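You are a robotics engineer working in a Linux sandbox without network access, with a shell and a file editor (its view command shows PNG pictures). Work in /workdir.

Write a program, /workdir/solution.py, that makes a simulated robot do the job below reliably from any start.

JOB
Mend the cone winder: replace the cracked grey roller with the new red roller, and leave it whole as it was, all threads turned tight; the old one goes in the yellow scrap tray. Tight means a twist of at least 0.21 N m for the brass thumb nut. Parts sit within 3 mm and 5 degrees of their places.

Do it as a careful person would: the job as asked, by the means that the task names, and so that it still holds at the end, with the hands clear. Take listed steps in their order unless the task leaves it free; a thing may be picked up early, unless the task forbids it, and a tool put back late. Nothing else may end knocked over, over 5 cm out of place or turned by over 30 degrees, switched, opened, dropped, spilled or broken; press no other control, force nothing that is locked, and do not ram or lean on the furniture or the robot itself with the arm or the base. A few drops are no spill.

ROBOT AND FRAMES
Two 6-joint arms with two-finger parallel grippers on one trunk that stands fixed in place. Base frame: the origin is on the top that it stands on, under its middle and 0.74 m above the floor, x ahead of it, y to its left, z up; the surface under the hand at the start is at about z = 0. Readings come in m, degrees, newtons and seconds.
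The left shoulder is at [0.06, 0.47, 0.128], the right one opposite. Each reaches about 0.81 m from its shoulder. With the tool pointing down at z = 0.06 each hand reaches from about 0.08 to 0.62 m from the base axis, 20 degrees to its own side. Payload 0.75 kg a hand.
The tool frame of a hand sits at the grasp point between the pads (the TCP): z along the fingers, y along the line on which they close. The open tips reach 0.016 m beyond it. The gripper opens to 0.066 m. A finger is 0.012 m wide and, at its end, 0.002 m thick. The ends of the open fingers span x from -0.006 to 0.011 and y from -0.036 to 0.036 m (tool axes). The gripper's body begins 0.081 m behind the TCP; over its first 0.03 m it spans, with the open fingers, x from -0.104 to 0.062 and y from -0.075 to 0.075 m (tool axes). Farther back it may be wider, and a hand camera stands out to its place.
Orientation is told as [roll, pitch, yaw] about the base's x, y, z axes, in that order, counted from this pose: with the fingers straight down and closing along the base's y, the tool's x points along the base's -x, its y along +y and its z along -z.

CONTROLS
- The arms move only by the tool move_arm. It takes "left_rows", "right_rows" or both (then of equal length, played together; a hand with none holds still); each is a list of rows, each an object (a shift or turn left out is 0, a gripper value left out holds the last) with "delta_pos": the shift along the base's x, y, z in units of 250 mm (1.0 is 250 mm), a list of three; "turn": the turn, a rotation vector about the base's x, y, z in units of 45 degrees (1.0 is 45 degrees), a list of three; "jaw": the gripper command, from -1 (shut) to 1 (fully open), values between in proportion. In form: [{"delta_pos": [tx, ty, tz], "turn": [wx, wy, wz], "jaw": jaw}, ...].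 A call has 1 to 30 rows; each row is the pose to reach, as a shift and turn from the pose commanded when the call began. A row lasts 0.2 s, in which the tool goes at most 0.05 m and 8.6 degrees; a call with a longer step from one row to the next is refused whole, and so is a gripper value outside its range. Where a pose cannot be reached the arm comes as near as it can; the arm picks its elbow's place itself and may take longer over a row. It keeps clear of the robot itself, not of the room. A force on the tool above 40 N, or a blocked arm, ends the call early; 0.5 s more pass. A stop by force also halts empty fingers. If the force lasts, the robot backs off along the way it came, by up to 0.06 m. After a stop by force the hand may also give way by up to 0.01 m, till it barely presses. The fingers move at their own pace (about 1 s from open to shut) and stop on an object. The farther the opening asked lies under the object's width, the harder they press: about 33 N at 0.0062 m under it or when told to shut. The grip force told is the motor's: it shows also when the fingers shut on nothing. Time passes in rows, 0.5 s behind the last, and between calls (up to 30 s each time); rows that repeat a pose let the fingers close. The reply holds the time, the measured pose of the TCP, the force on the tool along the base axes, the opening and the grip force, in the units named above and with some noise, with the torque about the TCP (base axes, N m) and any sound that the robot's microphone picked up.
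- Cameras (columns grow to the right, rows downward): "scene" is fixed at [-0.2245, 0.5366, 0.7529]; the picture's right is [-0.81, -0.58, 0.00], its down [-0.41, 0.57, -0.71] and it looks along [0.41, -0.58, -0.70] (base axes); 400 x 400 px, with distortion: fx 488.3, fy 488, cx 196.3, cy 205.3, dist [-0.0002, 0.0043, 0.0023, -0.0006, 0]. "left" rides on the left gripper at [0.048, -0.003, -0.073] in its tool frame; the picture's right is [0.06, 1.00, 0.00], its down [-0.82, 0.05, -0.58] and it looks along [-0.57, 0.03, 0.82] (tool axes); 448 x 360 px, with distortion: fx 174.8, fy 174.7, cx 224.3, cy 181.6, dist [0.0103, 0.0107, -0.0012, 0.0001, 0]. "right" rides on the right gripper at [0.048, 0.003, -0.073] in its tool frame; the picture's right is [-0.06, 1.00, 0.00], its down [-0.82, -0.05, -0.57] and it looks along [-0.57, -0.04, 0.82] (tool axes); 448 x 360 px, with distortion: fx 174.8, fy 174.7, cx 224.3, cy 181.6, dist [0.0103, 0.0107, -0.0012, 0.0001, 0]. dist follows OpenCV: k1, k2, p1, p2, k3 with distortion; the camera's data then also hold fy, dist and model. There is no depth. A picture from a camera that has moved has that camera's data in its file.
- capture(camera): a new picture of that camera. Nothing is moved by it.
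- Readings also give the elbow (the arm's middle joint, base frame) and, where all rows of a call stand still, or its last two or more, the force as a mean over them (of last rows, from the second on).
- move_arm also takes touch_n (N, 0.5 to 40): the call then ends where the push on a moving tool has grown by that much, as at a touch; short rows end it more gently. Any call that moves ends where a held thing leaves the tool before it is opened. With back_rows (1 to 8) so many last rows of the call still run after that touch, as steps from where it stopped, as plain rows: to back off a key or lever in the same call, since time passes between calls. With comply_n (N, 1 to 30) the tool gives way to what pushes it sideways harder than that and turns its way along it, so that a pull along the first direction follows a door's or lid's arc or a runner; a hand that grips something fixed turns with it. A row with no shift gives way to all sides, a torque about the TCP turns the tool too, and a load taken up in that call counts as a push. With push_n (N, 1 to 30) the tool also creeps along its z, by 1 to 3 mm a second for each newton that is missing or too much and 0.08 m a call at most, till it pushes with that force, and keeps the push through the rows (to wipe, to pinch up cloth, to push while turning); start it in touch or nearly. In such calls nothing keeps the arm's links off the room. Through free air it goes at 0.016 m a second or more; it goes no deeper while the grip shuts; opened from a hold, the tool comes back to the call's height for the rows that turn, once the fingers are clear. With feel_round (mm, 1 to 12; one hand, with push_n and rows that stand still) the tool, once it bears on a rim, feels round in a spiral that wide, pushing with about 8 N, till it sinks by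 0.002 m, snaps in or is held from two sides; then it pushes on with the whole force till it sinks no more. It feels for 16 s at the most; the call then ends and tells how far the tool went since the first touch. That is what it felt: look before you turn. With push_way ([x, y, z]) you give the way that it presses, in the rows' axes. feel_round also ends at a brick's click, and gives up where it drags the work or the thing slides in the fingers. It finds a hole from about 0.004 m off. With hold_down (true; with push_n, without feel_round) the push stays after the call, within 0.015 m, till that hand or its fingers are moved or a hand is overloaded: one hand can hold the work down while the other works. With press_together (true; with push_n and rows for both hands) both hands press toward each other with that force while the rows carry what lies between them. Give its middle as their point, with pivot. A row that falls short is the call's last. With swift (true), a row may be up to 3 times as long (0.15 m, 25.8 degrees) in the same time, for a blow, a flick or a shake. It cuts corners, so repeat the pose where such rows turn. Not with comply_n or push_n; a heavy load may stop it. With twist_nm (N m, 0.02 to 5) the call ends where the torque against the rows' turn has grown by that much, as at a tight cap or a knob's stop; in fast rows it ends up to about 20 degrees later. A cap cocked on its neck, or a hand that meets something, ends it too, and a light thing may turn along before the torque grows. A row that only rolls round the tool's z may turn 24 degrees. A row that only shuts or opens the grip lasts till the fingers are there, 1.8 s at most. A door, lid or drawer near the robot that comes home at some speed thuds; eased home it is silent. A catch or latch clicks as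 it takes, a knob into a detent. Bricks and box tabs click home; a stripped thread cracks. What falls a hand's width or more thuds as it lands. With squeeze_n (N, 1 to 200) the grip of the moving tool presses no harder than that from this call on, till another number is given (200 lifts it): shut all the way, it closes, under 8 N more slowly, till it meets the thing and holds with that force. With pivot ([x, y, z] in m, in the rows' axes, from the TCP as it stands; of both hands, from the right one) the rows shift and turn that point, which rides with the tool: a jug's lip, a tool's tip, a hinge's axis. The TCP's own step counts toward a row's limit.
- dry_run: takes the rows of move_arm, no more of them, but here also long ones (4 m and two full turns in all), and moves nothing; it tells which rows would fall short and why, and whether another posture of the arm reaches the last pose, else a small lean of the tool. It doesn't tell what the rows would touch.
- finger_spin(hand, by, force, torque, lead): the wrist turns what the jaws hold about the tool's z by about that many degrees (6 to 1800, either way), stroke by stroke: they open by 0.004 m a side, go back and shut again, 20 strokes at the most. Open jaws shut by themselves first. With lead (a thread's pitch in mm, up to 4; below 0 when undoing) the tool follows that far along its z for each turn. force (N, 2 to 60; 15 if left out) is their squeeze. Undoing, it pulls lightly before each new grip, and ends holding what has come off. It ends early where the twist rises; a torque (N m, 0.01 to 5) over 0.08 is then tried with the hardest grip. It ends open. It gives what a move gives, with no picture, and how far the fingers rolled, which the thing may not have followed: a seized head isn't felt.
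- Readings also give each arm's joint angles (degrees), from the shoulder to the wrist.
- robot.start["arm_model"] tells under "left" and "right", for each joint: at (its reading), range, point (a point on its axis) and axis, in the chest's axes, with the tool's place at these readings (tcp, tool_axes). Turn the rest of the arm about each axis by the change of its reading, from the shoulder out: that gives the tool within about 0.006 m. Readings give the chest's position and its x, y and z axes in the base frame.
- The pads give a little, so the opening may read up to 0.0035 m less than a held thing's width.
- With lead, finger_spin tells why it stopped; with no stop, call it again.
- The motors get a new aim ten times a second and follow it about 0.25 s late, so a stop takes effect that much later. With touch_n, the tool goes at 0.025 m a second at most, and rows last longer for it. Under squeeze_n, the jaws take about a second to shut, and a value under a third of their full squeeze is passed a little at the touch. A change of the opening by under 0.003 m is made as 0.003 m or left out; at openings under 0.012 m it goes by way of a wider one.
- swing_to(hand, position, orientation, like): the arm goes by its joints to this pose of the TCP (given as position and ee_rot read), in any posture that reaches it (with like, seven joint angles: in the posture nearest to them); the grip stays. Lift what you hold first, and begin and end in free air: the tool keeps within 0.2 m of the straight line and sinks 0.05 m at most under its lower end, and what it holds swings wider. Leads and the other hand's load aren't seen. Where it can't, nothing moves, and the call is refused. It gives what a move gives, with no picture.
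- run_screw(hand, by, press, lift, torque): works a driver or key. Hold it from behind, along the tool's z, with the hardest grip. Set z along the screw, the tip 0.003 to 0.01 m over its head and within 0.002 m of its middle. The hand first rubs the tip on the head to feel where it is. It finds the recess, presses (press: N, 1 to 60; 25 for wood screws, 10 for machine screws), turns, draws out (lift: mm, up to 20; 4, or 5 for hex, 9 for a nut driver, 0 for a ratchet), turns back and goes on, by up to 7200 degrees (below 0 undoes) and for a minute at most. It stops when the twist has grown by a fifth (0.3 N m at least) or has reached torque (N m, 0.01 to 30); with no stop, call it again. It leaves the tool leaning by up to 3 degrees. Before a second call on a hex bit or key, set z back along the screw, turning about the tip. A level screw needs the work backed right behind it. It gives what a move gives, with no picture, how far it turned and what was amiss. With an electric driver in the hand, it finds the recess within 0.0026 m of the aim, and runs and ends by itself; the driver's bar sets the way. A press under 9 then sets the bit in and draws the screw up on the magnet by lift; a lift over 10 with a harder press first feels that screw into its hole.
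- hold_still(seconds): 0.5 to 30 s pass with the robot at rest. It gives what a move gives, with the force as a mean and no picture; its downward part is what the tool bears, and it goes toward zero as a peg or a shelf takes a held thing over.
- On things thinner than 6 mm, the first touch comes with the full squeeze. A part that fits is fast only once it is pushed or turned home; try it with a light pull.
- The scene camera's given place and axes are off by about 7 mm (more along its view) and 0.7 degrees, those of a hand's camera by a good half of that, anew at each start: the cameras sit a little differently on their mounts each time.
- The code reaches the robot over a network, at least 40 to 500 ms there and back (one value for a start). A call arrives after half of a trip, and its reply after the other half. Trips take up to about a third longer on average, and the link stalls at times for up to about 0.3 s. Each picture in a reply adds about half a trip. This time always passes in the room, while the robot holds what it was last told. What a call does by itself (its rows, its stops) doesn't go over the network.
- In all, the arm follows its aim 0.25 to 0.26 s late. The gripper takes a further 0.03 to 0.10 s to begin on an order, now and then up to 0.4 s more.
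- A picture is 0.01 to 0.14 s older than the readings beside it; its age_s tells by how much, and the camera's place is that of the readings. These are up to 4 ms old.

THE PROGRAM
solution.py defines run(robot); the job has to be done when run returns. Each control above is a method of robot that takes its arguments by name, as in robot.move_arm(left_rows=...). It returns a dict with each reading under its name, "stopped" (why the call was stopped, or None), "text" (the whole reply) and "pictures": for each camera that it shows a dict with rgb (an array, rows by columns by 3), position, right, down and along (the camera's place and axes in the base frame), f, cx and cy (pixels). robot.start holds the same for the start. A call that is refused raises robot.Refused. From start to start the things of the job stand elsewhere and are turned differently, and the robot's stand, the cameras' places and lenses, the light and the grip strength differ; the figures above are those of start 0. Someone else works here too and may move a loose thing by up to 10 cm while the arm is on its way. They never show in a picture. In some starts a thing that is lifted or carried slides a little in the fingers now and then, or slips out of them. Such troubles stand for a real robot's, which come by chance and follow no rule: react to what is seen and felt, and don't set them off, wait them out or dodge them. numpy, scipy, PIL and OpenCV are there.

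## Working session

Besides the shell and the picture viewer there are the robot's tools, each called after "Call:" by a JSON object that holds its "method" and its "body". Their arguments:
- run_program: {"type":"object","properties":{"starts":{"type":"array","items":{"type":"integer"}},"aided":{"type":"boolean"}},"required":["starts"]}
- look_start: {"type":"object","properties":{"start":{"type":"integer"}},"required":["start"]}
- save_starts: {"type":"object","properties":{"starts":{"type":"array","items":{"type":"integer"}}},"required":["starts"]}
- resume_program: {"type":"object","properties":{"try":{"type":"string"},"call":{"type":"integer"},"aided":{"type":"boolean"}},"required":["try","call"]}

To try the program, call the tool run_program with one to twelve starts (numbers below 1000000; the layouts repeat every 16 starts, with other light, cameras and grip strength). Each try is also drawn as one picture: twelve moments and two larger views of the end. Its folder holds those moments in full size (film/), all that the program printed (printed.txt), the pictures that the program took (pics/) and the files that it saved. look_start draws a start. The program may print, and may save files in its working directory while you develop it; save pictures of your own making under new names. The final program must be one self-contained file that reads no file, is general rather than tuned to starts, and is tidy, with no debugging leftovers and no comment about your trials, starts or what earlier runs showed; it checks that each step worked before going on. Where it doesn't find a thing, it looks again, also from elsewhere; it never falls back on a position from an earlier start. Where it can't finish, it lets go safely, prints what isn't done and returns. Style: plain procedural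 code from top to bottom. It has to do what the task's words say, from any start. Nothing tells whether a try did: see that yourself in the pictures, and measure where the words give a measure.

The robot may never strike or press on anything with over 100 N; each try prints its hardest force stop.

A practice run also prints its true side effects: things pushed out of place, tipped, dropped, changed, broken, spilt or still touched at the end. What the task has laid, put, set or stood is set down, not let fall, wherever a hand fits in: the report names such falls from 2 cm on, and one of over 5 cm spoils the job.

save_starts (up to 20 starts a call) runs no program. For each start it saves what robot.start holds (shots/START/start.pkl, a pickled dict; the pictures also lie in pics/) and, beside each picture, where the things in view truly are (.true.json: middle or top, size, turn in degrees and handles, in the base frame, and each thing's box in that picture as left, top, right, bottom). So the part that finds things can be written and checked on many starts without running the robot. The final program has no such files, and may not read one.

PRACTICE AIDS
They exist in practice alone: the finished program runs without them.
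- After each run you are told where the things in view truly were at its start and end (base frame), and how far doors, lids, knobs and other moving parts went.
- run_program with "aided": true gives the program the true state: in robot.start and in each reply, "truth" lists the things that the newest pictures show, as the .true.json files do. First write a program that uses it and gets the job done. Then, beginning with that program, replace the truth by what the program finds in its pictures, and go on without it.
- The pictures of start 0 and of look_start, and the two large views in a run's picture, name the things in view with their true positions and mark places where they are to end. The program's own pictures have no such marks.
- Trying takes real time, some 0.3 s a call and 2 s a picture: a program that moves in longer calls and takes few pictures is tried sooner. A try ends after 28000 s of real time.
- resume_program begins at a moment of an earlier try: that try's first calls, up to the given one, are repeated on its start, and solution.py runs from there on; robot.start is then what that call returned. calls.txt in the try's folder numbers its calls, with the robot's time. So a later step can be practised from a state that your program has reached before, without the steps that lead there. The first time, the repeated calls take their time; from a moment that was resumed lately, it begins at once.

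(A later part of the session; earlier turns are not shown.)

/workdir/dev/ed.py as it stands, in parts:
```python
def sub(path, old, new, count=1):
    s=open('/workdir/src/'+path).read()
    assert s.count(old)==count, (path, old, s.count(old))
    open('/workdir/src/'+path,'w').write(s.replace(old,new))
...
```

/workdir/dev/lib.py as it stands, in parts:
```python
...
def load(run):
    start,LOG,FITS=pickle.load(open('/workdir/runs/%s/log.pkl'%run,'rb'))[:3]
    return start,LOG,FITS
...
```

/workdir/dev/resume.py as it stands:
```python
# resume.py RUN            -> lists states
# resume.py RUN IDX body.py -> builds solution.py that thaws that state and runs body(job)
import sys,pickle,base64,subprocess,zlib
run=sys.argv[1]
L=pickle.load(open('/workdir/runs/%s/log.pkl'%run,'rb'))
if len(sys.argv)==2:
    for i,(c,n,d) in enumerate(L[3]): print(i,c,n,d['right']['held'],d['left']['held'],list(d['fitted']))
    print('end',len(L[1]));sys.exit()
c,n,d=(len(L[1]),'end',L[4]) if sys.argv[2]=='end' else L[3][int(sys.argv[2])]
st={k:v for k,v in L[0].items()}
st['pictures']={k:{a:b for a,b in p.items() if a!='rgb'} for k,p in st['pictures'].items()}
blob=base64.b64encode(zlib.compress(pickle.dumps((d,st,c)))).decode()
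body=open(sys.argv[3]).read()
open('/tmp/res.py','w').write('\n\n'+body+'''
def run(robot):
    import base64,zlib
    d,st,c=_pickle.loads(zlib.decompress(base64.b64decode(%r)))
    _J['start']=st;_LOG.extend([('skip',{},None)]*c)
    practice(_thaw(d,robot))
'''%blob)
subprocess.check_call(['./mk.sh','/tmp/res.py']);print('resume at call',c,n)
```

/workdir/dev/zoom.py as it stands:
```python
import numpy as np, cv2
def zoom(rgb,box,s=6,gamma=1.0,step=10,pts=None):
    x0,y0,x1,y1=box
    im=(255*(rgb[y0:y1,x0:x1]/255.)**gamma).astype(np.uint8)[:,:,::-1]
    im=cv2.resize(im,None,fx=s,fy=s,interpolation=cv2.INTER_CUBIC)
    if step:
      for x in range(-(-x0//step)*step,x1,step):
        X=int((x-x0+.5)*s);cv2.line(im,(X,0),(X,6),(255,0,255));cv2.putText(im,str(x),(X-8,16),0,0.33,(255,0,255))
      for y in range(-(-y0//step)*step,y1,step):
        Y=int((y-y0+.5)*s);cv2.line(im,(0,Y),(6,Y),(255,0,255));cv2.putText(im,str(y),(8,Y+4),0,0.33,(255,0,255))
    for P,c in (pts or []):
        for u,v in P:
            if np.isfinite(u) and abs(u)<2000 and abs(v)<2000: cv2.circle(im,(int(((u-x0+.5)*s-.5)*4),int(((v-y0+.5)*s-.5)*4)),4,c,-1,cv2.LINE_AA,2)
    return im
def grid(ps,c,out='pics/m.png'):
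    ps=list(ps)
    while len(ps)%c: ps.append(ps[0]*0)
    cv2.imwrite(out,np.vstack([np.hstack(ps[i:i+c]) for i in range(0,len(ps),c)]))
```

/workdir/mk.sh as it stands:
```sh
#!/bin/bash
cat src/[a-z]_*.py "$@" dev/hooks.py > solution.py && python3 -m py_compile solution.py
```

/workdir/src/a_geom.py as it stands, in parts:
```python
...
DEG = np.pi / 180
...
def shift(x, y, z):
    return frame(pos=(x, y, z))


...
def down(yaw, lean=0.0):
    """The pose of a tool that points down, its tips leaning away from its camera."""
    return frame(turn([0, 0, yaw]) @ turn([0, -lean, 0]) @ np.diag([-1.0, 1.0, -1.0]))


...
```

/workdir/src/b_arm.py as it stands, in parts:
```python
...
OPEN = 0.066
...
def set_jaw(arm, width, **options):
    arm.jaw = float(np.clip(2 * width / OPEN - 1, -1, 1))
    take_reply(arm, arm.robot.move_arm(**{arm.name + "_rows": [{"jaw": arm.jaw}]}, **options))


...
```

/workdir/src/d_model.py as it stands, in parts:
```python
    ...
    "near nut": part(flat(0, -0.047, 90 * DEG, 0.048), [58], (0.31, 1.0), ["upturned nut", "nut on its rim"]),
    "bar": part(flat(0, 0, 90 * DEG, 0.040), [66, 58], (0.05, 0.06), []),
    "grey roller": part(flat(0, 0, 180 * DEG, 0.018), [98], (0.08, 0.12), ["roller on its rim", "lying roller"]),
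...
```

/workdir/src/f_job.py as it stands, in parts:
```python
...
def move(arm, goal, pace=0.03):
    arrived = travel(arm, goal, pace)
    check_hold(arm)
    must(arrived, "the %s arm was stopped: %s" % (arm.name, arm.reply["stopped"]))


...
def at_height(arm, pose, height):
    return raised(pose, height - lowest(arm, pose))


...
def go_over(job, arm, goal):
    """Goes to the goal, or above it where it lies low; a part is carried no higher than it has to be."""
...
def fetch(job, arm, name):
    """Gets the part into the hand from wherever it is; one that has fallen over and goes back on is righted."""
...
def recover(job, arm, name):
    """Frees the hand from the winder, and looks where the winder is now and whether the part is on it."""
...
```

```bash
cd /workdir && for r in runs/022_start* runs/024_start*; do echo $r; awk '/refit \[.bar/{p=1} /screw_on/{p=0} p' $r/trace.txt | grep -E "look|dip" | sed -E 's/.*seat \[([^|]*)\|.*/seat \1/; s/.*dip ([-0-9.]+) -> \[([^|]*)\|.*/dip \1 -> \2/' | tr '\n' ';' | cut -c1-700; echo; done
```

```text
runs/022_start0

runs/022_start4
seat 0.0 0.6 70.4 ;seat -0.3 -0.7 29.2 ;dip 10.8 -> -0.1 1.5 25.2 ;seat -0.0 1.5 25.4 ;dip -4.6 -> 0.1 2.2 28.0 ;seat 0.2 2.4 27.8 ;dip 9.2 -> -0.4 0.4 25.1 ;seat -0.7 0.3 25.2 ;dip -4.8 -> -0.4 0.8 27.9 ;seat -0.3 0.7 27.8 ;dip 9.3 -> -0.5 -0.6 17.8 ;seat -0.5 -0.6 17.9 ;dip -4.1 -> -0.5 0.1 19.3 ;seat -0.5 -0.2 19.1 ;dip 10.9 -> -0.7 -1.0 9.2 ;seat -0.7 -1.3 9.4 ;seat -0.1 0.5 -0.6 ; 652  look f176 0.98/352 W [185.7 -31.0 0.7 | 0.1 0.0 -93.5];

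runs/022_start7
seat 1.1 0.7 73.2 ;seat -0.4 -0.7 28.1 ;dip 8.8 -> 0.3 -0.4 25.7 ;seat 0.5 -0.3 25.2 ;dip -4.8 -> -0.2 1.0 31.5 ;seat -0.3 0.8 31.4 ;dip 10.8 -> -0.4 -0.7 21.7 ;seat -0.4 -1.0 21.9 ;seat -0.4 -1.0 21.9 ;dip 11.1 -> -0.3 -0.5 16.3 ;seat -0.3 -0.6 16.2 ;dip -5.8 -> -0.3 0.8 23.5 ;seat -0.3 0.9 23.7 ;dip 10.6 -> 0.3 -1.1 17.2 ;seat 0.1 -1.1 17.1 ;dip -4.9 -> 0.4 0.6 24.0 ;seat 0.1 0.6 23.9 ;dip 11.4 -> 0.2 -1.0 13.2 ;seat 0.2 -1.2 13.2 ;seat -0.3 -0.2 -1.4 ; 675  look f195 0.97/304 W [164.8 -143.8 0.7 | -0.2 0.0 -109.3];

runs/022_start9

runs/024_start0
seat 0.1 -0.7 70.9 ;seat 0.0 -1.2 31.7 ;dip 10.9 -> 0.0 -1.3 20.0 ;seat -0.1 -1.2 19.1 ;dip -2.9 -> -0.4 -0.1 23.5 ;seat -0.4 0.0 23.4 ;dip 13.6 -> -0.7 -1.1 11.9 ;seat -0.7 -1.6 11.7 ;seat 0.8 0.3 7.6 ;seat 1.1 0.5 7.6 ; 659  look f185 0.94/322 W [171.7 7.2 0.7 | -0.2 -0.2 -79.9]; 662  look f187 1.00/312 W [171.8 7.0 0.1 | -0.0 -0.0 -79.9]; 664  look f188 1.00/343 W [171.7 6.8 0.2 | -0.0 -0.0 -79.9]; 666   look f193 1.00/364 W [171.8 7.0 0.4 | -0.1 -0.1 -79.9]; 668   look f194 0.98/324 W [171.7 6.9 0.3 | -0.2 -0.1 -79.8];seat 0.6 -1.6 7.6 ;seat 1.3 1.7 69.1 ;seat 1.1 1.8 70.8 ;seat -1.1 -1.2 25.5 ;dip 11.3 -> -0.3 -1.0 18.2 ;seat -0.2 -1.1 18.5 ;dip -3.5 -> -0.7 -1.2 20.2 ;seat -0.6 -1.2 19

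runs/024_start10
seat 1.2 0.3 70.0 ;seat 0.6 -0.8 28.2 ;dip 10.2 -> -1.0 1.0 25.0 ;seat -0.8 1.0 24.9 ;dip -5.1 -> -0.6 1.9 29.2 ;seat -1.0 2.2 29.8 ;dip 8.9 -> 0.3 -0.7 18.1 ;seat 0.1 -1.0 18.0 ;dip -4.0 -> 0.0 0.5 21.2 ;seat 0.4 0.7 21.2 ;dip 10.5 -> 0.7 -0.7 11.6 ;seat 0.2 -1.1 11.7 ;seat -0.1 0.5 7.3 ;seat 0.0 0.6 7.5 ; 641  look f190 1.00/359 W [168.4 8.3 0.8 | -0.1 -0.1 -115.9];

runs/024_start11
seat -2.3 -0.1 71.1 ;seat -1.2 -0.4 26.7 ;dip 8.9 -> -0.9 -1.3 16.7 ;seat -0.9 -1.5 16.6 ;dip -5.4 -> -0.8 -1.3 20.5 ;seat -0.5 -1.3 20.5 ;dip 10.7 -> -0.7 -1.4 9.1 ;seat -0.9 -1.4 9.2 ;seat 0.1 -0.2 -0.5 ; 679  look f185 0.97/322 W [172.7 -38.4 0.4 | -0.1 -0.2 -72.7];

runs/024_start9
seat -2.3 -0.6 70.5 ;seat 0.2 -2.1 26.8 ;dip 10.1 -> -0.2 -0.8 16.2 ;seat -0.2 -1.1 16.2 ;dip -5.8 -> 0.3 -1.0 18.6 ;seat 0.3 -1.1 18.5 ;dip 11.6 -> -0.4 -1.4 8.1 ;seat -0.5 -1.4 8.1 ;seat -0.0 -0.8 -0.9 ; 652  look f183 0.93/337 W [205.8 0.1 0.9 | -0.2 -0.2 -86.2];
```

```bash
cd /workdir && python3 - <<'E'
import sys;sys.path.insert(0,'dev')
from ed import *
sub('d_model.py','0.040), [66, 58],','0.040), [66, 58, 48],')
E
grep -n "66, 58" src/d_model.py; cat dev/ed.py; python3 dev/resume.py 024_start9 | head -50; cat dev/pic.py
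```

```text
106:    "bar": part(flat(0, 0, 90 * DEG, 0.040), [66, 58, 48], (0.05, 0.06), []),
def sub(path, old, new, count=1):
    s=open('/workdir/src/'+path).read()
    assert s.count(old)==count, (path, old, s.count(old))
    open('/workdir/src/'+path,'w').write(s.replace(old,new))
def between(path, a, b, new):
    s=open('/workdir/src/'+path).read()
    assert s.count(a)==1, (a, s.count(a))
    i=s.index(a); j=s.index(b,i+1)
    open('/workdir/src/'+path,'w').write(s[:i]+new+s[j:])
0 0 prepare None None ['core', 'far nut', 'near nut', 'bar', 'grey roller']
1 0 retire None None ['core', 'far nut', 'near nut', 'bar', 'grey roller']
2 24 choose_spots None None ['core', 'far nut', 'near nut', 'bar', 'grey roller']
3 29 park None None ['core', 'far nut', 'near nut', 'bar', 'grey roller']
4 29 take_off None None ['core', 'far nut', 'near nut', 'bar', 'grey roller']
5 42 draw_off core None ['core', 'far nut', 'near nut', 'bar', 'grey roller']
6 51 set_down core None ['far nut', 'near nut', 'bar', 'grey roller']
7 63 park None None ['far nut', 'near nut', 'bar', 'grey roller']
8 63 unscrew None None ['far nut', 'near nut', 'bar', 'grey roller']
9 235 draw_off far nut None ['far nut', 'near nut', 'bar', 'grey roller']
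10 242 set_down far nut None ['near nut', 'bar', 'grey roller']
11 253 park None None ['near nut', 'bar', 'grey roller']
12 253 unscrew None None ['near nut', 'bar', 'grey roller']
13 430 draw_off near nut None ['near nut', 'bar', 'grey roller']
14 436 set_down near nut None ['bar', 'grey roller']
15 446 park None None ['bar', 'grey roller']
16 446 take_off None None ['bar', 'grey roller']
17 460 draw_off bar None ['bar', 'grey roller']
18 470 set_down bar None ['grey roller']
19 481 prepare None None ['grey roller']
20 481 retire None None ['grey roller']
21 504 scrap None None ['grey roller']
22 506 take_off None None ['grey roller']
23 516 draw_off None grey roller ['grey roller']
24 531 set_down None grey roller []
25 539 retire None None []
26 541 refit None None []
27 541 take_from_table None None []
28 541 locate None None []
29 541 close_in None None []
30 560 put_on red roller None []
31 563 pass_tip red roller None []
32 594 refit None None ['red roller']
33 594 take_from_table None None ['red roller']
34 594 locate None None ['red roller']
35 594 close_in None None ['red roller']
36 615 put_on bar None ['red roller']
37 619 pass_tip bar None ['red roller']
38 633 pass_tip bar None ['red roller']
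39 652 screw_on None None ['red roller', 'bar']
40 652 take_from_table None None ['red roller', 'bar']
41 652 locate None None ['red roller', 'bar']
42 652 close_in None None ['red roller', 'bar']
43 676 put_on far nut None ['red roller', 'bar']
44 681 pass_tip far nut None ['red roller', 'bar']
45 695 run_down None None ['red roller', 'bar', 'far nut']
46 848 tighten None None ['red roller', 'bar', 'far nut']
47 858 screw_on None None ['red roller', 'bar', 'far nut']
48 858 take_from_table None None ['red roller', 'bar', 'far nut']
49 858 locate None None ['red roller', 'bar', 'far nut']
# pic.py RUN call... : raw pictures (turned 180) side by side
exec(open('/workdir/dev/lib.py').read())
st,LOG,F=load(sys.argv[1]);ps=[]
for c in map(int,sys.argv[2:]):
    while LOG[c-1][0]!='capture': c+=1
    im=np.ascontiguousarray(list(LOG[c-1][2]['pictures'].values())[0]['rgb'][::-1,::-1,::-1]);cv2.putText(im,str(c),(3,14),0,0.5,(255,0,255));ps.append(im)
grid(ps,min(3,len(ps)))
```

```bash
cd /workdir && mkdir -p dev/t && cat > dev/t/drop.py <<'E'
def drop_at(job,arm,name,x,y,yaw,lean,h):
    fetch(job,arm,name)
    goal=at_height(arm,shift(x,y,0.1)@down(yaw*DEG,lean*DEG),h)
    go_over(job,arm,goal);move(arm,goal)
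    set_jaw(arm,OPEN);arm.robot.hold_still(seconds=1.5)
    print('dropped',name,x,y,yaw,lean,h,len(_LOG))
def again(job,step,arm,name):
    for attempt in range(6):
        try:
            recover(job,arm,name);step(job,arm,name);print('OK',name,len(_LOG));return True
        except (Trouble,arm.robot.Refused) as t: print('Trouble',t)
    return False
E
cat dev/t/drop.py > /tmp/b.py; cat >> /tmp/b.py <<'E'
def practice(job):
    arm=job.right
    for a in [(0.27,-0.40,90,40,0.02),(0.35,-0.55,30,-40,0.03)]:
        drop_at(job,arm,'core',*a)
        if not again(job,park,arm,'core'): break
E
python3 dev/resume.py 024_start9 7 /tmp/b.py
```

```text
resume at call 63 park
```

Call:
{"method": "resume_program", "body": {"try": "024_start9", "call": 63}}

```text
start 9: the program ran to its end; ended at 584 s after 275 calls; force stops 0; side effects: none; picture: runs/025_start9/film.png
truly, at the start (base frame, m): blue winder base middle [0.188, 0.035, 0.052], turned -85.0 degrees; crank wheel middle [0.184, 0.08, 0.043], turned -85.0 degrees; new red roller middle [0.108, -0.241, 0.03], turned -69.0 degrees; bridge bar middle [0.19, 0.008, 0.044], turned -85.0 degrees; cream winding core middle [0.19, 0.008, 0.099], turned -85.0 degrees; brass thumb nut middle [0.144, 0.004, 0.055], turned -85.0 degrees; brass thumb nut middle [0.237, 0.012, 0.055], turned -85.0 degrees; cracked grey roller middle [0.19, 0.008, 0.042], turned -85.0 degrees; scrap top [0.141, 0.266, 0.004], turned -65.0 degrees; cone winder leaflet middle [0.43, -0.029, 0.133], turned -104.0 degrees; yellow scrap tray middle [0.141, 0.266, 0.013], turned -65.0 degrees; spares board middle [0.108, -0.241, 0.003], turned -69.0 degrees; blue towel middle [0.29, 0.566, 0.026], its own corners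 [[0.234, 0.48, 0.009], [0.267, 0.535, 0.001], [0.325, 0.65, 0.001], [0.23, 0.53, 0.014]], 16% lying open
truly, at the end (base frame, m): blue winder base middle [0.188, 0.035, 0.052], turned -85.0 degrees; crank wheel middle [0.184, 0.08, 0.043], turned -85.0 degrees; new red roller middle [0.108, -0.241, 0.03], turned -69.0 degrees; bridge bar middle [0.19, 0.008, 0.044], turned -85.0 degrees; cream winding core middle [0.377, -0.551, 0.043], turned 53.0 degrees; brass thumb nut middle [0.144, 0.004, 0.055], turned -85.0 degrees; brass thumb nut middle [0.237, 0.012, 0.055], turned -85.0 degrees; cracked grey roller middle [0.19, 0.008, 0.042], turned -85.0 degrees; scrap top [0.141, 0.266, 0.004], turned -65.0 degrees; yellow scrap tray middle [0.141, 0.266, 0.013], turned -65.0 degrees; blue towel middle [0.29, 0.566, 0.026], its own corners [[0.234, 0.48, 0.009], [0.267, 0.535, 0.001], [0.325, 0.65, 0.001], [0.23, 0.53, 0.014]], 16% lying open; spares board middle [0.108, -0.241, 0.003], turned -69.0 degrees; cone winder leaflet middle [0.43, -0.029, 0.133], turned -104.0 degrees
dropped core 0.27 -0.4 90 40 0.02 89
OK core 203
dropped core 0.35 -0.55 30 -40 0.03 226
OK core 338
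cpu 8.6 calls 338 pics 42
```

```bash
cd /workdir && cut -c1-200 runs/025_start9/trace.txt | head -120
```

```text
  63 take_from_table ['core']
  63  locate ['core']
  63   close_in ['core']
  66    loose [('core', [385.0, -561.0, 3.0], -2)] best ['f0 0.77/75 z3', 'f6 0.33/27 z-30']
  69    loose [('core', [385.0, -562.0, 2.0], -1)] best ['f10 0.77/85 z2', 'f19 0.37/33 z-26']
  72    loose [('core', [385.0, -561.0, 0.0], 0)] best ['f20 0.85/117 z0', 'f26 0.43/45 z-16']
  78  slide True [0.5 -0.1 0.9 | 0.0 0.1 0.2] w 54.6 F [ 2 -2  7] b 0.2 Tz 0.07
  80  settle True [0.2 -0.1 0.7 | 0.0 0.1 0.1]
  83 took core f30 0.90/133 grip [1.4 -0.2 -0.0 | 0.1 -0.1 0.1] w 33.9
  86 carried at 68
  89 recover ['core']
  90 park ['core']
  90  take_from_table ['core']
  90   locate ['core']
  90    close_in ['core']
  93     loose [('lying core', [273.0, -418.0, -0.0], -90), ('lying core', [273.0, -412.0, 9.0], -90)] best ['f31 0.25/26 z9', 'f36 0.98/97 z-0']
  97     loose [('lying core', [272.0, -418.0, 0.0], -90), ('lying core', [272.0, -418.0, -0.0], -90)] best ['f42 0.28/37 z-2', 'f47 0.98/121 z0']
 100     loose [('lying core', [273.0, -418.0, 0.0], -90), ('lying core', [272.0, -422.0, -5.0], -90)] best ['f53 0.35/58 z-5', 'f57 0.98/144 z0']
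 105   slide True [-0.8 -0.3 0.7 | -0.1 -0.3 0.2] w 56.3 F [2 2 8] b 0.3 Tz 0.09
 112   settle True [-0.1 -0.2 0.7 | -0.1 -0.5 0.0]
 115  took lying core f61 0.96/108 grip [1.0 -0.4 1.3 | 0.1 0.5 180.0] w 35.3
 115  lay_on_turning_spot ['core']
 115   set_down ['core']
 119    carried at 68
 125    slide False [-0.8 -0.1 -8.4 | 0.3 0.9 -0.0] w 35.3 F [16 -5  6] b 7.0 Tz 0.00
 127  take_from_table ['core']
 127   locate ['core']
 127    close_in ['core']
 131     loose [('lying core', [496.0, -612.0, -5.0], 89), ('lying core', [496.0, -612.0, -5.0], 89)] best ['f63 0.23/24 z11', 'f68 0.95/86 z-5']
 134     loose [('lying core', [496.0, -612.0, -3.0], 89), ('lying core', [496.0, -604.0, -10.0], 89)] best ['f73 0.19/29 z-11', 'f79 0.95/123 z-3']
 137     loose [('lying core', [495.0, -613.0, -2.0], 89), ('lying core', [495.0, -609.0, -5.0], 89)] best ['f83 0.16/30 z-7', 'f89 0.91/144 z-2']
 143   slide True [-0.1 -0.3 1.7 | 0.0 -0.0 -0.1] w 56.7 F [4 2 6] b 0.0 Tz -0.26
 151   settle True [-0.5 -0.2 -0.4 | -0.1 -0.6 -0.1]
 154  took lying core f94 0.85/138 grip [14.5 -0.3 4.2 | -0.5 -39.2 0.2] w 36.0
 154  lay_on_turning_spot ['core']
 154   set_down ['core']
 156    carried at 65
 163    slide False [0.1 0.1 -7.5 | 0.1 0.3 0.0] w 36.0 F [-15  11   5] b 3.6 Tz -0.16
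 165  take_from_table ['core']
 165   locate ['core']
 165    close_in ['core']
 168     loose [('core', [496.0, -634.0, 7.0], -1)] best ['f96 0.70/70 z7', 'f101 0.19/21 z30']
 172     loose [('core', [496.0, -635.0, 2.0], -3)] best ['f106 0.80/86 z2', 'f111 0.29/26 z-7']
 175     loose [('core', [496.0, -635.0, -1.0], -1)] best ['f116 0.87/117 z-1', 'f121 0.32/32 z-20']
 181   slide True [1.7 -0.4 2.3 | -0.2 -0.6 0.2] w 54.9 F [-15   5   1] b 0.0 Tz 0.02
 189   settle True [-0.3 0.5 0.2 | 0.1 -0.2 0.0]
 192  took core f126 0.92/134 grip [1.6 -0.4 -0.7 | -0.2 -0.0 0.0] w 33.3
 192  set_down ['core']
 194   carried at 71
 200   slide False [0.3 -0.2 -9.7 | 0.3 0.0 -0.1] w 33.3 F [-12   5   5] b 5.6 Tz 0.00
 203  stands f128 0.86/114 [0.0 -0.6 0.3 | 0.6 0.1 -1.2]
 203 take_from_table ['core']
 203  locate ['core']
 203   close_in ['core']
 206    loose [('core', [384.0, -560.0, 4.0], -1)] best ['f129 0.77/75 z4', 'f135 0.34/28 z-28']
 209    loose [('core', [384.0, -561.0, 2.0], 1)] best ['f139 0.77/85 z2', 'f145 0.34/32 z-4']
 212    loose [('core', [384.0, -560.0, 0.0], -1)] best ['f149 0.85/113 z0', 'f155 0.47/48 z-17']
 218  slide True [0.0 -0.2 0.7 | -0.1 -0.1 -0.2] w 54.6 F [ 3 -1  8] b 1.1 Tz -0.02
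 218  settle True [0.0 -0.2 0.7 | -0.1 -0.1 -0.2]
 221 took core f159 0.89/130 grip [1.4 -0.4 1.1 | -0.0 -0.0 -0.2] w 33.9
 223 carried at 70
 226 recover ['core']
 227 park ['core']
 227  take_from_table ['core']
 227   locate ['core']
 227    close_in ['core']
 230     loose [('lying core', [358.0, -526.0, 11.0], 41)] best ['f160 0.18/18 z2', 'f165 0.64/58 z11']
 231     reach yaw 41
 234     loose [('lying core', [371.0, -512.0, -8.0], 41), ('lying core', [359.0, -523.0, 5.0], 41)] best ['f171 0.19/28 z3', 'f175 0.73/76 z-8']
 235     reach yaw 41
 239     loose [('lying core', [367.0, -516.0, -3.0], 41), ('lying core', [362.0, -520.0, 2.0], 41)] best ['f180 0.05/9 z-9', 'f185 0.79/133 z-3']
 240   reach yaw 41
 244   slide True [1.0 0.1 0.1 | -0.2 0.1 0.1] w 56.7 F [ 3 -1  7] b 0.6 Tz 0.09
 252   settle True [-0.3 -0.6 -0.3 | 0.1 0.2 -0.2]
 255  took lying core f190 0.67/107 grip [0.1 -0.4 0.4 | 0.3 0.6 -0.3] w 34.3
 255  lay_on_turning_spot ['core']
 255   set_down ['core']
 257    carried at 67
 266    slide False [-1.7 0.7 -5.6 | 0.4 0.8 0.3] w 34.3 F [16 -5  4] b 4.9 Tz 0.03
 268  take_from_table ['core']
 268   locate ['core']
 268    close_in ['core']
 271     loose [('lying core', [499.0, -615.0, -8.0], 90), ('lying core', [500.0, -615.0, -8.0], 90)] best ['f192 0.25/26 z9', 'f199 0.90/83 z-8']
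 274     loose [('lying core', [499.0, -617.0, -4.0], 90), ('lying core', [499.0, -617.0, -4.0], 90)] best ['f202 0.20/30 z-14', 'f207 0.95/126 z-4']
 277     loose [('lying core', [499.0, -618.0, -2.0], 90), ('lying core', [499.0, -613.0, -5.0], 90)] best ['f212 0.12/23 z-8', 'f218 0.76/120 z-2']
 284   slide True [0.4 0.2 0.2 | -0.2 0.1 -0.2] w 56.7 F [-8  0  3] b 0.0 Tz 0.13
 287   settle True [-0.1 0.2 -0.7 | -0.1 0.0 -0.3]
 290  took lying core f223 0.91/147 grip [14.6 -0.2 4.4 | 0.1 -39.3 0.1] w 36.0
 290  lay_on_turning_spot ['core']
 290   set_down ['core']
 292    carried at 67
 303    slide False [-0.7 -0.1 -5.3 | 0.4 0.2 -0.0] w 36.0 F [-19  13   6] b 5.1 Tz -0.16
 305  take_from_table ['core']
 305   locate ['core']
 305    close_in ['core']
 308     loose [('core', [497.0, -631.0, 7.0], 0)] best ['f225 0.72/73 z7', 'f230 0.20/22 z30']
 312     loose [('core', [497.0, -631.0, 1.0], -1)] best ['f235 0.83/91 z1', 'f243 0.24/27 z8']
 315     loose [('core', [497.0, -631.0, -1.0], 0)] best ['f245 0.88/121 z-1', 'f250 0.36/36 z-20']
 321   slide True [1.3 -0.0 0.8 | 0.0 -0.5 0.0] w 54.9 F [ 0 -1  6] b 0.0 Tz 0.00
 325   settle True [0.1 0.1 -0.4 | -0.0 -0.3 -0.1]
 328  took core f255 0.92/134 grip [0.6 -0.5 -1.2 | -0.3 0.3 -0.0] w 33.3
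 328  set_down ['core']
 330   carried at 68
 335   slide False [1.5 -0.1 -9.5 | 0.1 0.4 0.0] w 33.3 F [10 -4  8] b 5.7 Tz 0.00
 338  stands f257 0.86/113 [-0.1 -0.8 0.3 | 0.6 0.1 0.5]
```

View /workdir/runs/025_start9/film.png

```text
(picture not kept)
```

```bash
cd /workdir && cat dev/t/drop.py > /tmp/b.py; cat >> /tmp/b.py <<'E'
def practice(job):
    arm=job.right
    for a in [(0.30,-0.52,90,60,0.03),(0.35,-0.52,90,-50,0.05),(0.24,-0.36,90,50,0.08),(0.35,-0.5,60,30,0.11)]:
        drop_at(job,arm,'far nut',*a)
        if not again(job,park,arm,'far nut'): break
E
python3 dev/resume.py 024_start9 11 /tmp/b.py
```

```text
resume at call 253 park
```

Call:
{"method": "resume_program", "body": {"try": "024_start9", "call": 253}}

```text
start 9: the program ran to its end; ended at 902 s after 223 calls; force stops 1, the hardest at 40 N; side effects: none; picture: runs/026_start9/film.png
truly, at the start (base frame, m): blue winder base middle [0.188, 0.035, 0.052], turned -85.0 degrees; crank wheel middle [0.184, 0.08, 0.043], turned -85.0 degrees; new red roller middle [0.108, -0.241, 0.03], turned -69.0 degrees; bridge bar middle [0.19, 0.008, 0.044], turned -85.0 degrees; cream winding core middle [0.19, 0.008, 0.099], turned -85.0 degrees; brass thumb nut middle [0.144, 0.004, 0.055], turned -85.0 degrees; brass thumb nut middle [0.237, 0.012, 0.055], turned -85.0 degrees; cracked grey roller middle [0.19, 0.008, 0.042], turned -85.0 degrees; scrap top [0.141, 0.266, 0.004], turned -65.0 degrees; cone winder leaflet middle [0.43, -0.029, 0.133], turned -104.0 degrees; yellow scrap tray middle [0.141, 0.266, 0.013], turned -65.0 degrees; spares board middle [0.108, -0.241, 0.003], turned -69.0 degrees; blue towel middle [0.29, 0.566, 0.026], its own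 corners [[0.234, 0.48, 0.009], [0.267, 0.535, 0.001], [0.325, 0.65, 0.001], [0.23, 0.53, 0.014]], 16% lying open
truly, at the end (base frame, m): blue winder base middle [0.188, 0.034, 0.052], turned -86.0 degrees; crank wheel middle [0.185, 0.079, 0.043], turned -86.0 degrees; new red roller middle [0.108, -0.241, 0.03], turned -69.0 degrees; bridge bar middle [0.19, 0.007, 0.044], turned -86.0 degrees; brass thumb nut middle [0.143, 0.003, 0.055], turned -86.0 degrees; brass thumb nut middle [0.347, -0.534, 0.008], turned -115.0 degrees; cracked grey roller middle [0.19, 0.007, 0.042], turned -86.0 degrees; scrap top [0.141, 0.266, 0.004], turned -65.0 degrees; yellow scrap tray middle [0.141, 0.266, 0.013], turned -65.0 degrees; spares board middle [0.108, -0.241, 0.003], turned -69.0 degrees; cone winder leaflet middle [0.43, -0.029, 0.133], turned -104.0 degrees; blue towel middle [0.29, 0.566, 0.026], its own corners [[0.234, 0.48, 0.009], [0.267, 0.535, 0.001], [0.325, 0.65, 0.001], [0.23, 0.53, 0.014]], 16% lying open
dropped far nut 0.3 -0.52 90 60 0.03 276
OK far nut 305
dropped far nut 0.35 -0.52 90 -50 0.05 331
 351    !! move_arm t=670.9 stopped=stopped in row 3 (right hand): the force on the tool passed its limit at 40 N (the readings are from after the sto
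 351    XX go_over: the right arm was stopped: stopped in row 3 (right hand): the force on the tool passed its limit at 40 N (the readings are from af
Trouble the right arm was stopped: stopped in row 3 (right hand): the force on the tool passed its limit at 40 N (the readings are from after the stop); the commanded pose is now the measured one
 375    XX locate: the far nut is not to be seen within reach
Trouble the far nut is not to be seen within reach
 400    XX locate: the far nut is not to be seen within reach
Trouble the far nut is not to be seen within reach
 426    XX locate: the far nut is not to be seen within reach
Trouble the far nut is not to be seen within reach
 449    XX locate: the far nut is not to be seen within reach
Trouble the far nut is not to be seen within reach
 476    XX locate: the far nut is not to be seen within reach
Trouble the far nut is not to be seen within reach
cpu 17.4 calls 476 pics 78
```

```bash
cd /workdir && cut -c1-260 runs/026_start9/trace.txt | awk '$1>=276 && $1<=376' | grep -v "close_in\|locate \|take_from"; python3 dev/pic.py 026_start9 279 333 337 341 345 353
```

```text
 276 recover ['far nut']
 277 park ['far nut']
 280     loose [('far nut', [301.0, -495.0, -1.0], 0), ('upturned nut', [301.0, -496.0, 2.0], 0)] best ['f46 0.86/42 z-1', 'f51 0.66/43 z2', 'f56 0.44/12 z3']
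 284     loose [('far nut', [301.0, -496.0, -0.0], 0), ('nut on its rim', [297.0, -494.0, -6.0], -178)] best ['f61 0.90/61 z-0', 'f66 0.65/59 z3', 'f71 0.65/26 z-6']
 287     loose [('far nut', [301.0, -496.0, 0.0], 1)] best ['f76 0.89/71 z0', 'f81 0.60/64 z4', 'f86 0.55/29 z-6']
 292   slide True [0.3 -0.2 0.7 | 0.0 -0.4 -0.2] w 42.7 F [2 1 9] b 0.4 Tz 0.00
 292   settle True [0.3 -0.2 0.7 | 0.0 -0.4 -0.2]
 295  took far nut f91 0.86/59 grip [1.3 -0.3 1.2 | -0.3 -0.6 -0.1] w 25.2
 295  set_down ['far nut']
 297   carried at 71
 302   slide False [2.2 -0.3 -10.5 | 0.0 -0.6 -0.0] w 25.2 F [-10   2  15] b 12.6 Tz 0.13
 305  stands f93 0.91/73 [-0.1 -1.3 0.6 | 0.0 0.1 -0.3]
 308    loose [('far nut', [286.0, -461.0, 2.0], 0), ('upturned nut', [286.0, -462.0, 5.0], 0)] best ['f94 0.98/50 z2', 'f99 0.71/49 z5', 'f104 0.54/15 z1']
 311    loose [('far nut', [286.0, -461.0, 1.0], 0), ('upturned nut', [286.0, -461.0, 4.0], 0)] best ['f109 0.90/61 z1', 'f114 0.62/56 z4', 'f119 0.51/19 z-0']
 314    loose [('far nut', [286.0, -461.0, 1.0], 0), ('upturned nut', [286.0, -461.0, 4.0], 0)] best ['f124 0.93/75 z1', 'f129 0.65/70 z4', 'f134 0.36/16 z-6']
 319  slide True [0.5 0.2 0.2 | -0.0 -0.1 -0.2] w 42.3 F [3 1 9] b 1.4 Tz 0.08
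 323  settle True [0.1 -0.1 0.0 | 0.1 0.0 0.0]
 326 took far nut f139 0.88/61 grip [1.3 -0.2 -0.3 | 0.1 -0.3 0.1] w 25.2
 328 carried at 101
 331 recover ['far nut']
 332 park ['far nut']
 335     loose [('far nut', [352.0, -543.0, -1.0], 1), ('upturned nut', [352.0, -543.0, 2.0], 0)] best ['f140 0.93/43 z-1', 'f145 0.71/45 z2', 'f150 0.48/15 z2']
 335     no reach
 337    loose [('far nut', [353.0, -543.0, -2.0], 0), ('nut on its rim', [352.0, -550.0, 2.0], -98)] best ['f155 0.91/30 z-2', 'f160 0.67/32 z1', 'f165 0.43/9 z-4']
 339     loose [('far nut', [352.0, -543.0, -2.0], 0), ('upturned nut', [352.0, -543.0, 1.0], 0)] best ['f170 0.78/39 z-2', 'f175 0.63/42 z1', 'f180 0.64/18 z-2']
 339     no reach
 341    loose [('far nut', [353.0, -544.0, -5.0], 0), ('upturned nut', [353.0, -544.0, -3.0], 0)] best ['f185 1.00/40 z-5', 'f190 0.73/41 z-3', 'f195 0.26/6 z-3']
 344    loose [] best ['f200 0.46/13 z-1', 'f205 0.27/12 z-2', 'f210 0.62/10 z-1']
 346    loose [('nut on its rim', [159.0, 24.0, 4.0], -62), ('nut on its rim', [154.0, 45.0, -5.0], -55)] best ['f215 0.18/5 z4', 'f221 0.39/28 z-5', 'f225 0.31/5 z2']
 348     loose [] best ['f230 0.40/20 z4', 'f235 0.43/30 z4', 'f240 0.33/10 z1']
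 350     loose [] best ['f245 0.19/10 z-4', 'f250 0.14/10 z-2', 'f255 0.33/10 z-8']
 351    !! move_arm t=670.9 stopped=stopped in row 3 (right hand): the force on the tool passed its limit at 40 N (the readings are from after the stop); the commanded pose is now the measured one stopped in row 3 (right hand): the force on the tool passed its
 351    XX go_over: the right arm was stopped: stopped in row 3 (right hand): the force on the tool passed its limit at 40 N (the readings are from after the stop); the commanded pose is now the measured one
 351 recover ['far nut']
 353  look f260 0.95/269 W [206.6 1.1 -0.1 | -0.1 0.2 -87.1]
 355  look f261 0.95/273 W [206.6 1.1 -0.1 | -0.1 0.2 -87.1]
 355  seat far nut f264 0.08/6 False
 355 park ['far nut']
 358     loose [('far nut', [352.0, -543.0, -1.0], 0), ('upturned nut', [352.0, -543.0, 3.0], 0)] best ['f265 0.98/47 z-1', 'f270 0.66/45 z3', 'f275 0.55/17 z2']
 358     no reach
 360    loose [('far nut', [352.0, -543.0, -1.0], 0), ('upturned nut', [352.0, -543.0, 1.0], 0)] best ['f280 0.94/33 z-1', 'f285 0.66/33 z1', 'f290 0.33/7 z-5']
 362     loose [('far nut', [353.0, -543.0, -2.0], 0), ('upturned nut', [353.0, -543.0, 1.0], 0)] best ['f295 0.76/38 z-2', 'f300 0.61/41 z1', 'f305 0.50/14 z-2']
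 362     no reach
 364    loose [('far nut', [353.0, -543.0, -5.0], 0), ('upturned nut', [353.0, -543.0, -2.0], 0)] best ['f310 1.00/40 z-5', 'f315 0.73/41 z-2', 'f320 0.44/11 z2']
 367    loose [] best ['f325 0.47/17 z-3', 'f330 0.33/13 z-2', 'f335 0.59/10 z-0']
 369    loose [('nut on its rim', [153.0, 40.0, -0.0], 120), ('nut on its rim', [144.0, 34.0, -4.0], -177)] best ['f340 0.31/9 z5', 'f346 0.47/34 z-1', 'f350 0.62/10 z3']
 371     loose [] best ['f355 0.17/9 z1', 'f360 0.13/9 z1', 'f365 0.29/9 z-1']
 373    loose [('far nut', [132.0, 195.0, -0.0], 0)] best ['f370 0.40/16 z14', 'f375 0.35/18 z11', 'f380 0.35/7 z2']
 375     loose [] best ['f385 0.40/16 z2', 'f390 0.25/13 z-1', 'f395 0.41/11 z1']
 375    XX locate: the far nut is not to be seen within reach
 375 recover ['far nut']
```

View /workdir/pics/m.png

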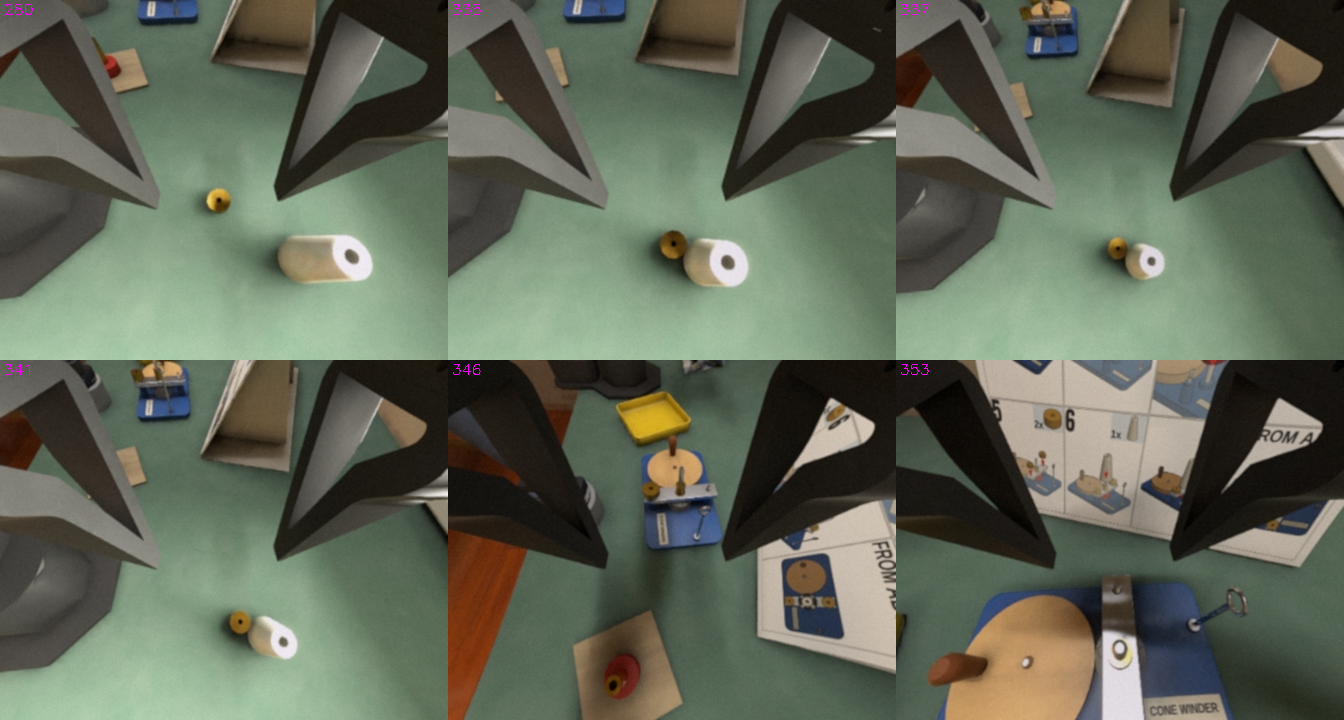

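```bash
cd /workdir && cat dev/lib.py | head -40; python3 - <<'E'
import sys
exec(open('/workdir/dev/lib.py').read())
st,LOG,F=load('026_start9')
for c in range(345,353):
    n,k,r=LOG[c-1]
    if n=='move_arm': print(c,len(k['right_rows']),r['right_position'],r['right_ee_rot'],r['right_contact_force'],r['right_joint angles'],r['text'].split('\n')[-1][:100] if 'reach' in r['text'] else '')
print(st['arm_model']['right']['range'])
E
```

```text
import glob,pickle,sys
src=''.join(open(f).read() for f in sorted(glob.glob('/workdir/src/[a-z]_*.py')))
exec(src)
sys.path.insert(0,'/workdir/dev')
from zoom import zoom,grid
np.set_printoptions(precision=2,suppress=True,linewidth=200)
def fmt(e): return '%s %s'%(np.round(e[:3]*1e3,1),np.round(e[3:]/DEG,2))
def load(run):
    start,LOG,FITS=pickle.load(open('/workdir/runs/%s/log.pkl'%run,'rb'))[:3]
    return start,LOG,FITS
def view_of(LOG,F):
    pic=list(LOG[F['call']-1][2]['pictures'].values())[0]
    return SimpleNamespace(picture=pic,image=pic['rgb'].astype(np.float32),camera=F['camera'],tool=F['tool'],width=F['width'])
def ring(x,y,r,z,n=24):
    a=np.arange(n)*2*np.pi/n
    return np.c_[x+r*np.cos(a),y+r*np.sin(a),z+0*a]*MM
def ray(view,cam,uv):
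    p=view.picture
    K=np.array([[p['f'],0,p['cx']],[0,p['fy'],p['cy']],[0,0,1]])
    n=cv2.undistortPoints(np.array(uv,float).reshape(-1,1,2),K,np.array(p['dist']))[:,0]
    return np.c_[n,np.ones(len(n))]@cam[:3,:3].T
def around(view,cam,pt,h):
    c=project(view,cam,np.array(pt)*MM).round().astype(int)
    x0=int(np.clip(c[0]-h,0,448-2*h));y0=int(np.clip(c[1]-h,0,360-2*h))
    return (x0,y0,x0+2*h,y0+2*h)

def replay(run,name='right'):
    """all views of one arm, with call numbers (cal at mean)"""
    st,LOG,F=load(run)
    rob=SimpleNamespace(start=st);arm=make_arm(rob,name);out={}
    for i,(n,k,r) in enumerate(LOG):
        if not isinstance(r,dict): continue
        if n=='capture':
            if k['camera']==name:
                rob.capture=lambda camera,r=r:r;out[i+1]=capture(arm)
        elif name+'_position' in r: take_reply(arm,r)
    return arm,out,LOG,F
345 11 [0.165, -0.1534, 0.1999] [3.7, 10.0, 90.0] [-4.8, -15.9, -8.2] [71.4, 2.4, 0.0, 93.2, 0.4, 95.2, -18.2] 
347 13 [0.1464, 0.0223, 0.1339] [4.0, 10.7, 90.4] [-5.2, -30.8, -8.8] [79.3, 40.1, 0.0, 47.8, 1.9, 103.3, -10.5] 
349 4 [0.1403, 0.0414, 0.1324] [3.8, 10.5, 90.8] [-5.5, -34.3, -8.7] [80.4, 46.3, 0.0, 36.8, 1.9, 108.0, -9.8] 
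351 8 [0.1415, 0.037, 0.1425] [3.5, 10.0, 90.9] [-5.8, -33.7, -9.2] [80.2, 44.3, 0.0, 38.5, 1.7, 107.7, -10.0] 
352 25 [0.2379, 0.0038, 0.1324] [0.3, 3.1, 2.4] [11.0, 27.7, 4.1] [68.3, 32.2, 0.0, 61.3, 3.0, 87.6, 65.6] 
[[-175.0, 175.0], [-104.0, 70.0], [0.0, 0.0], [2.0, 178.0], [-175.0, 175.0], [-105.0, 126.0], [-175.0, 175.0]]
```

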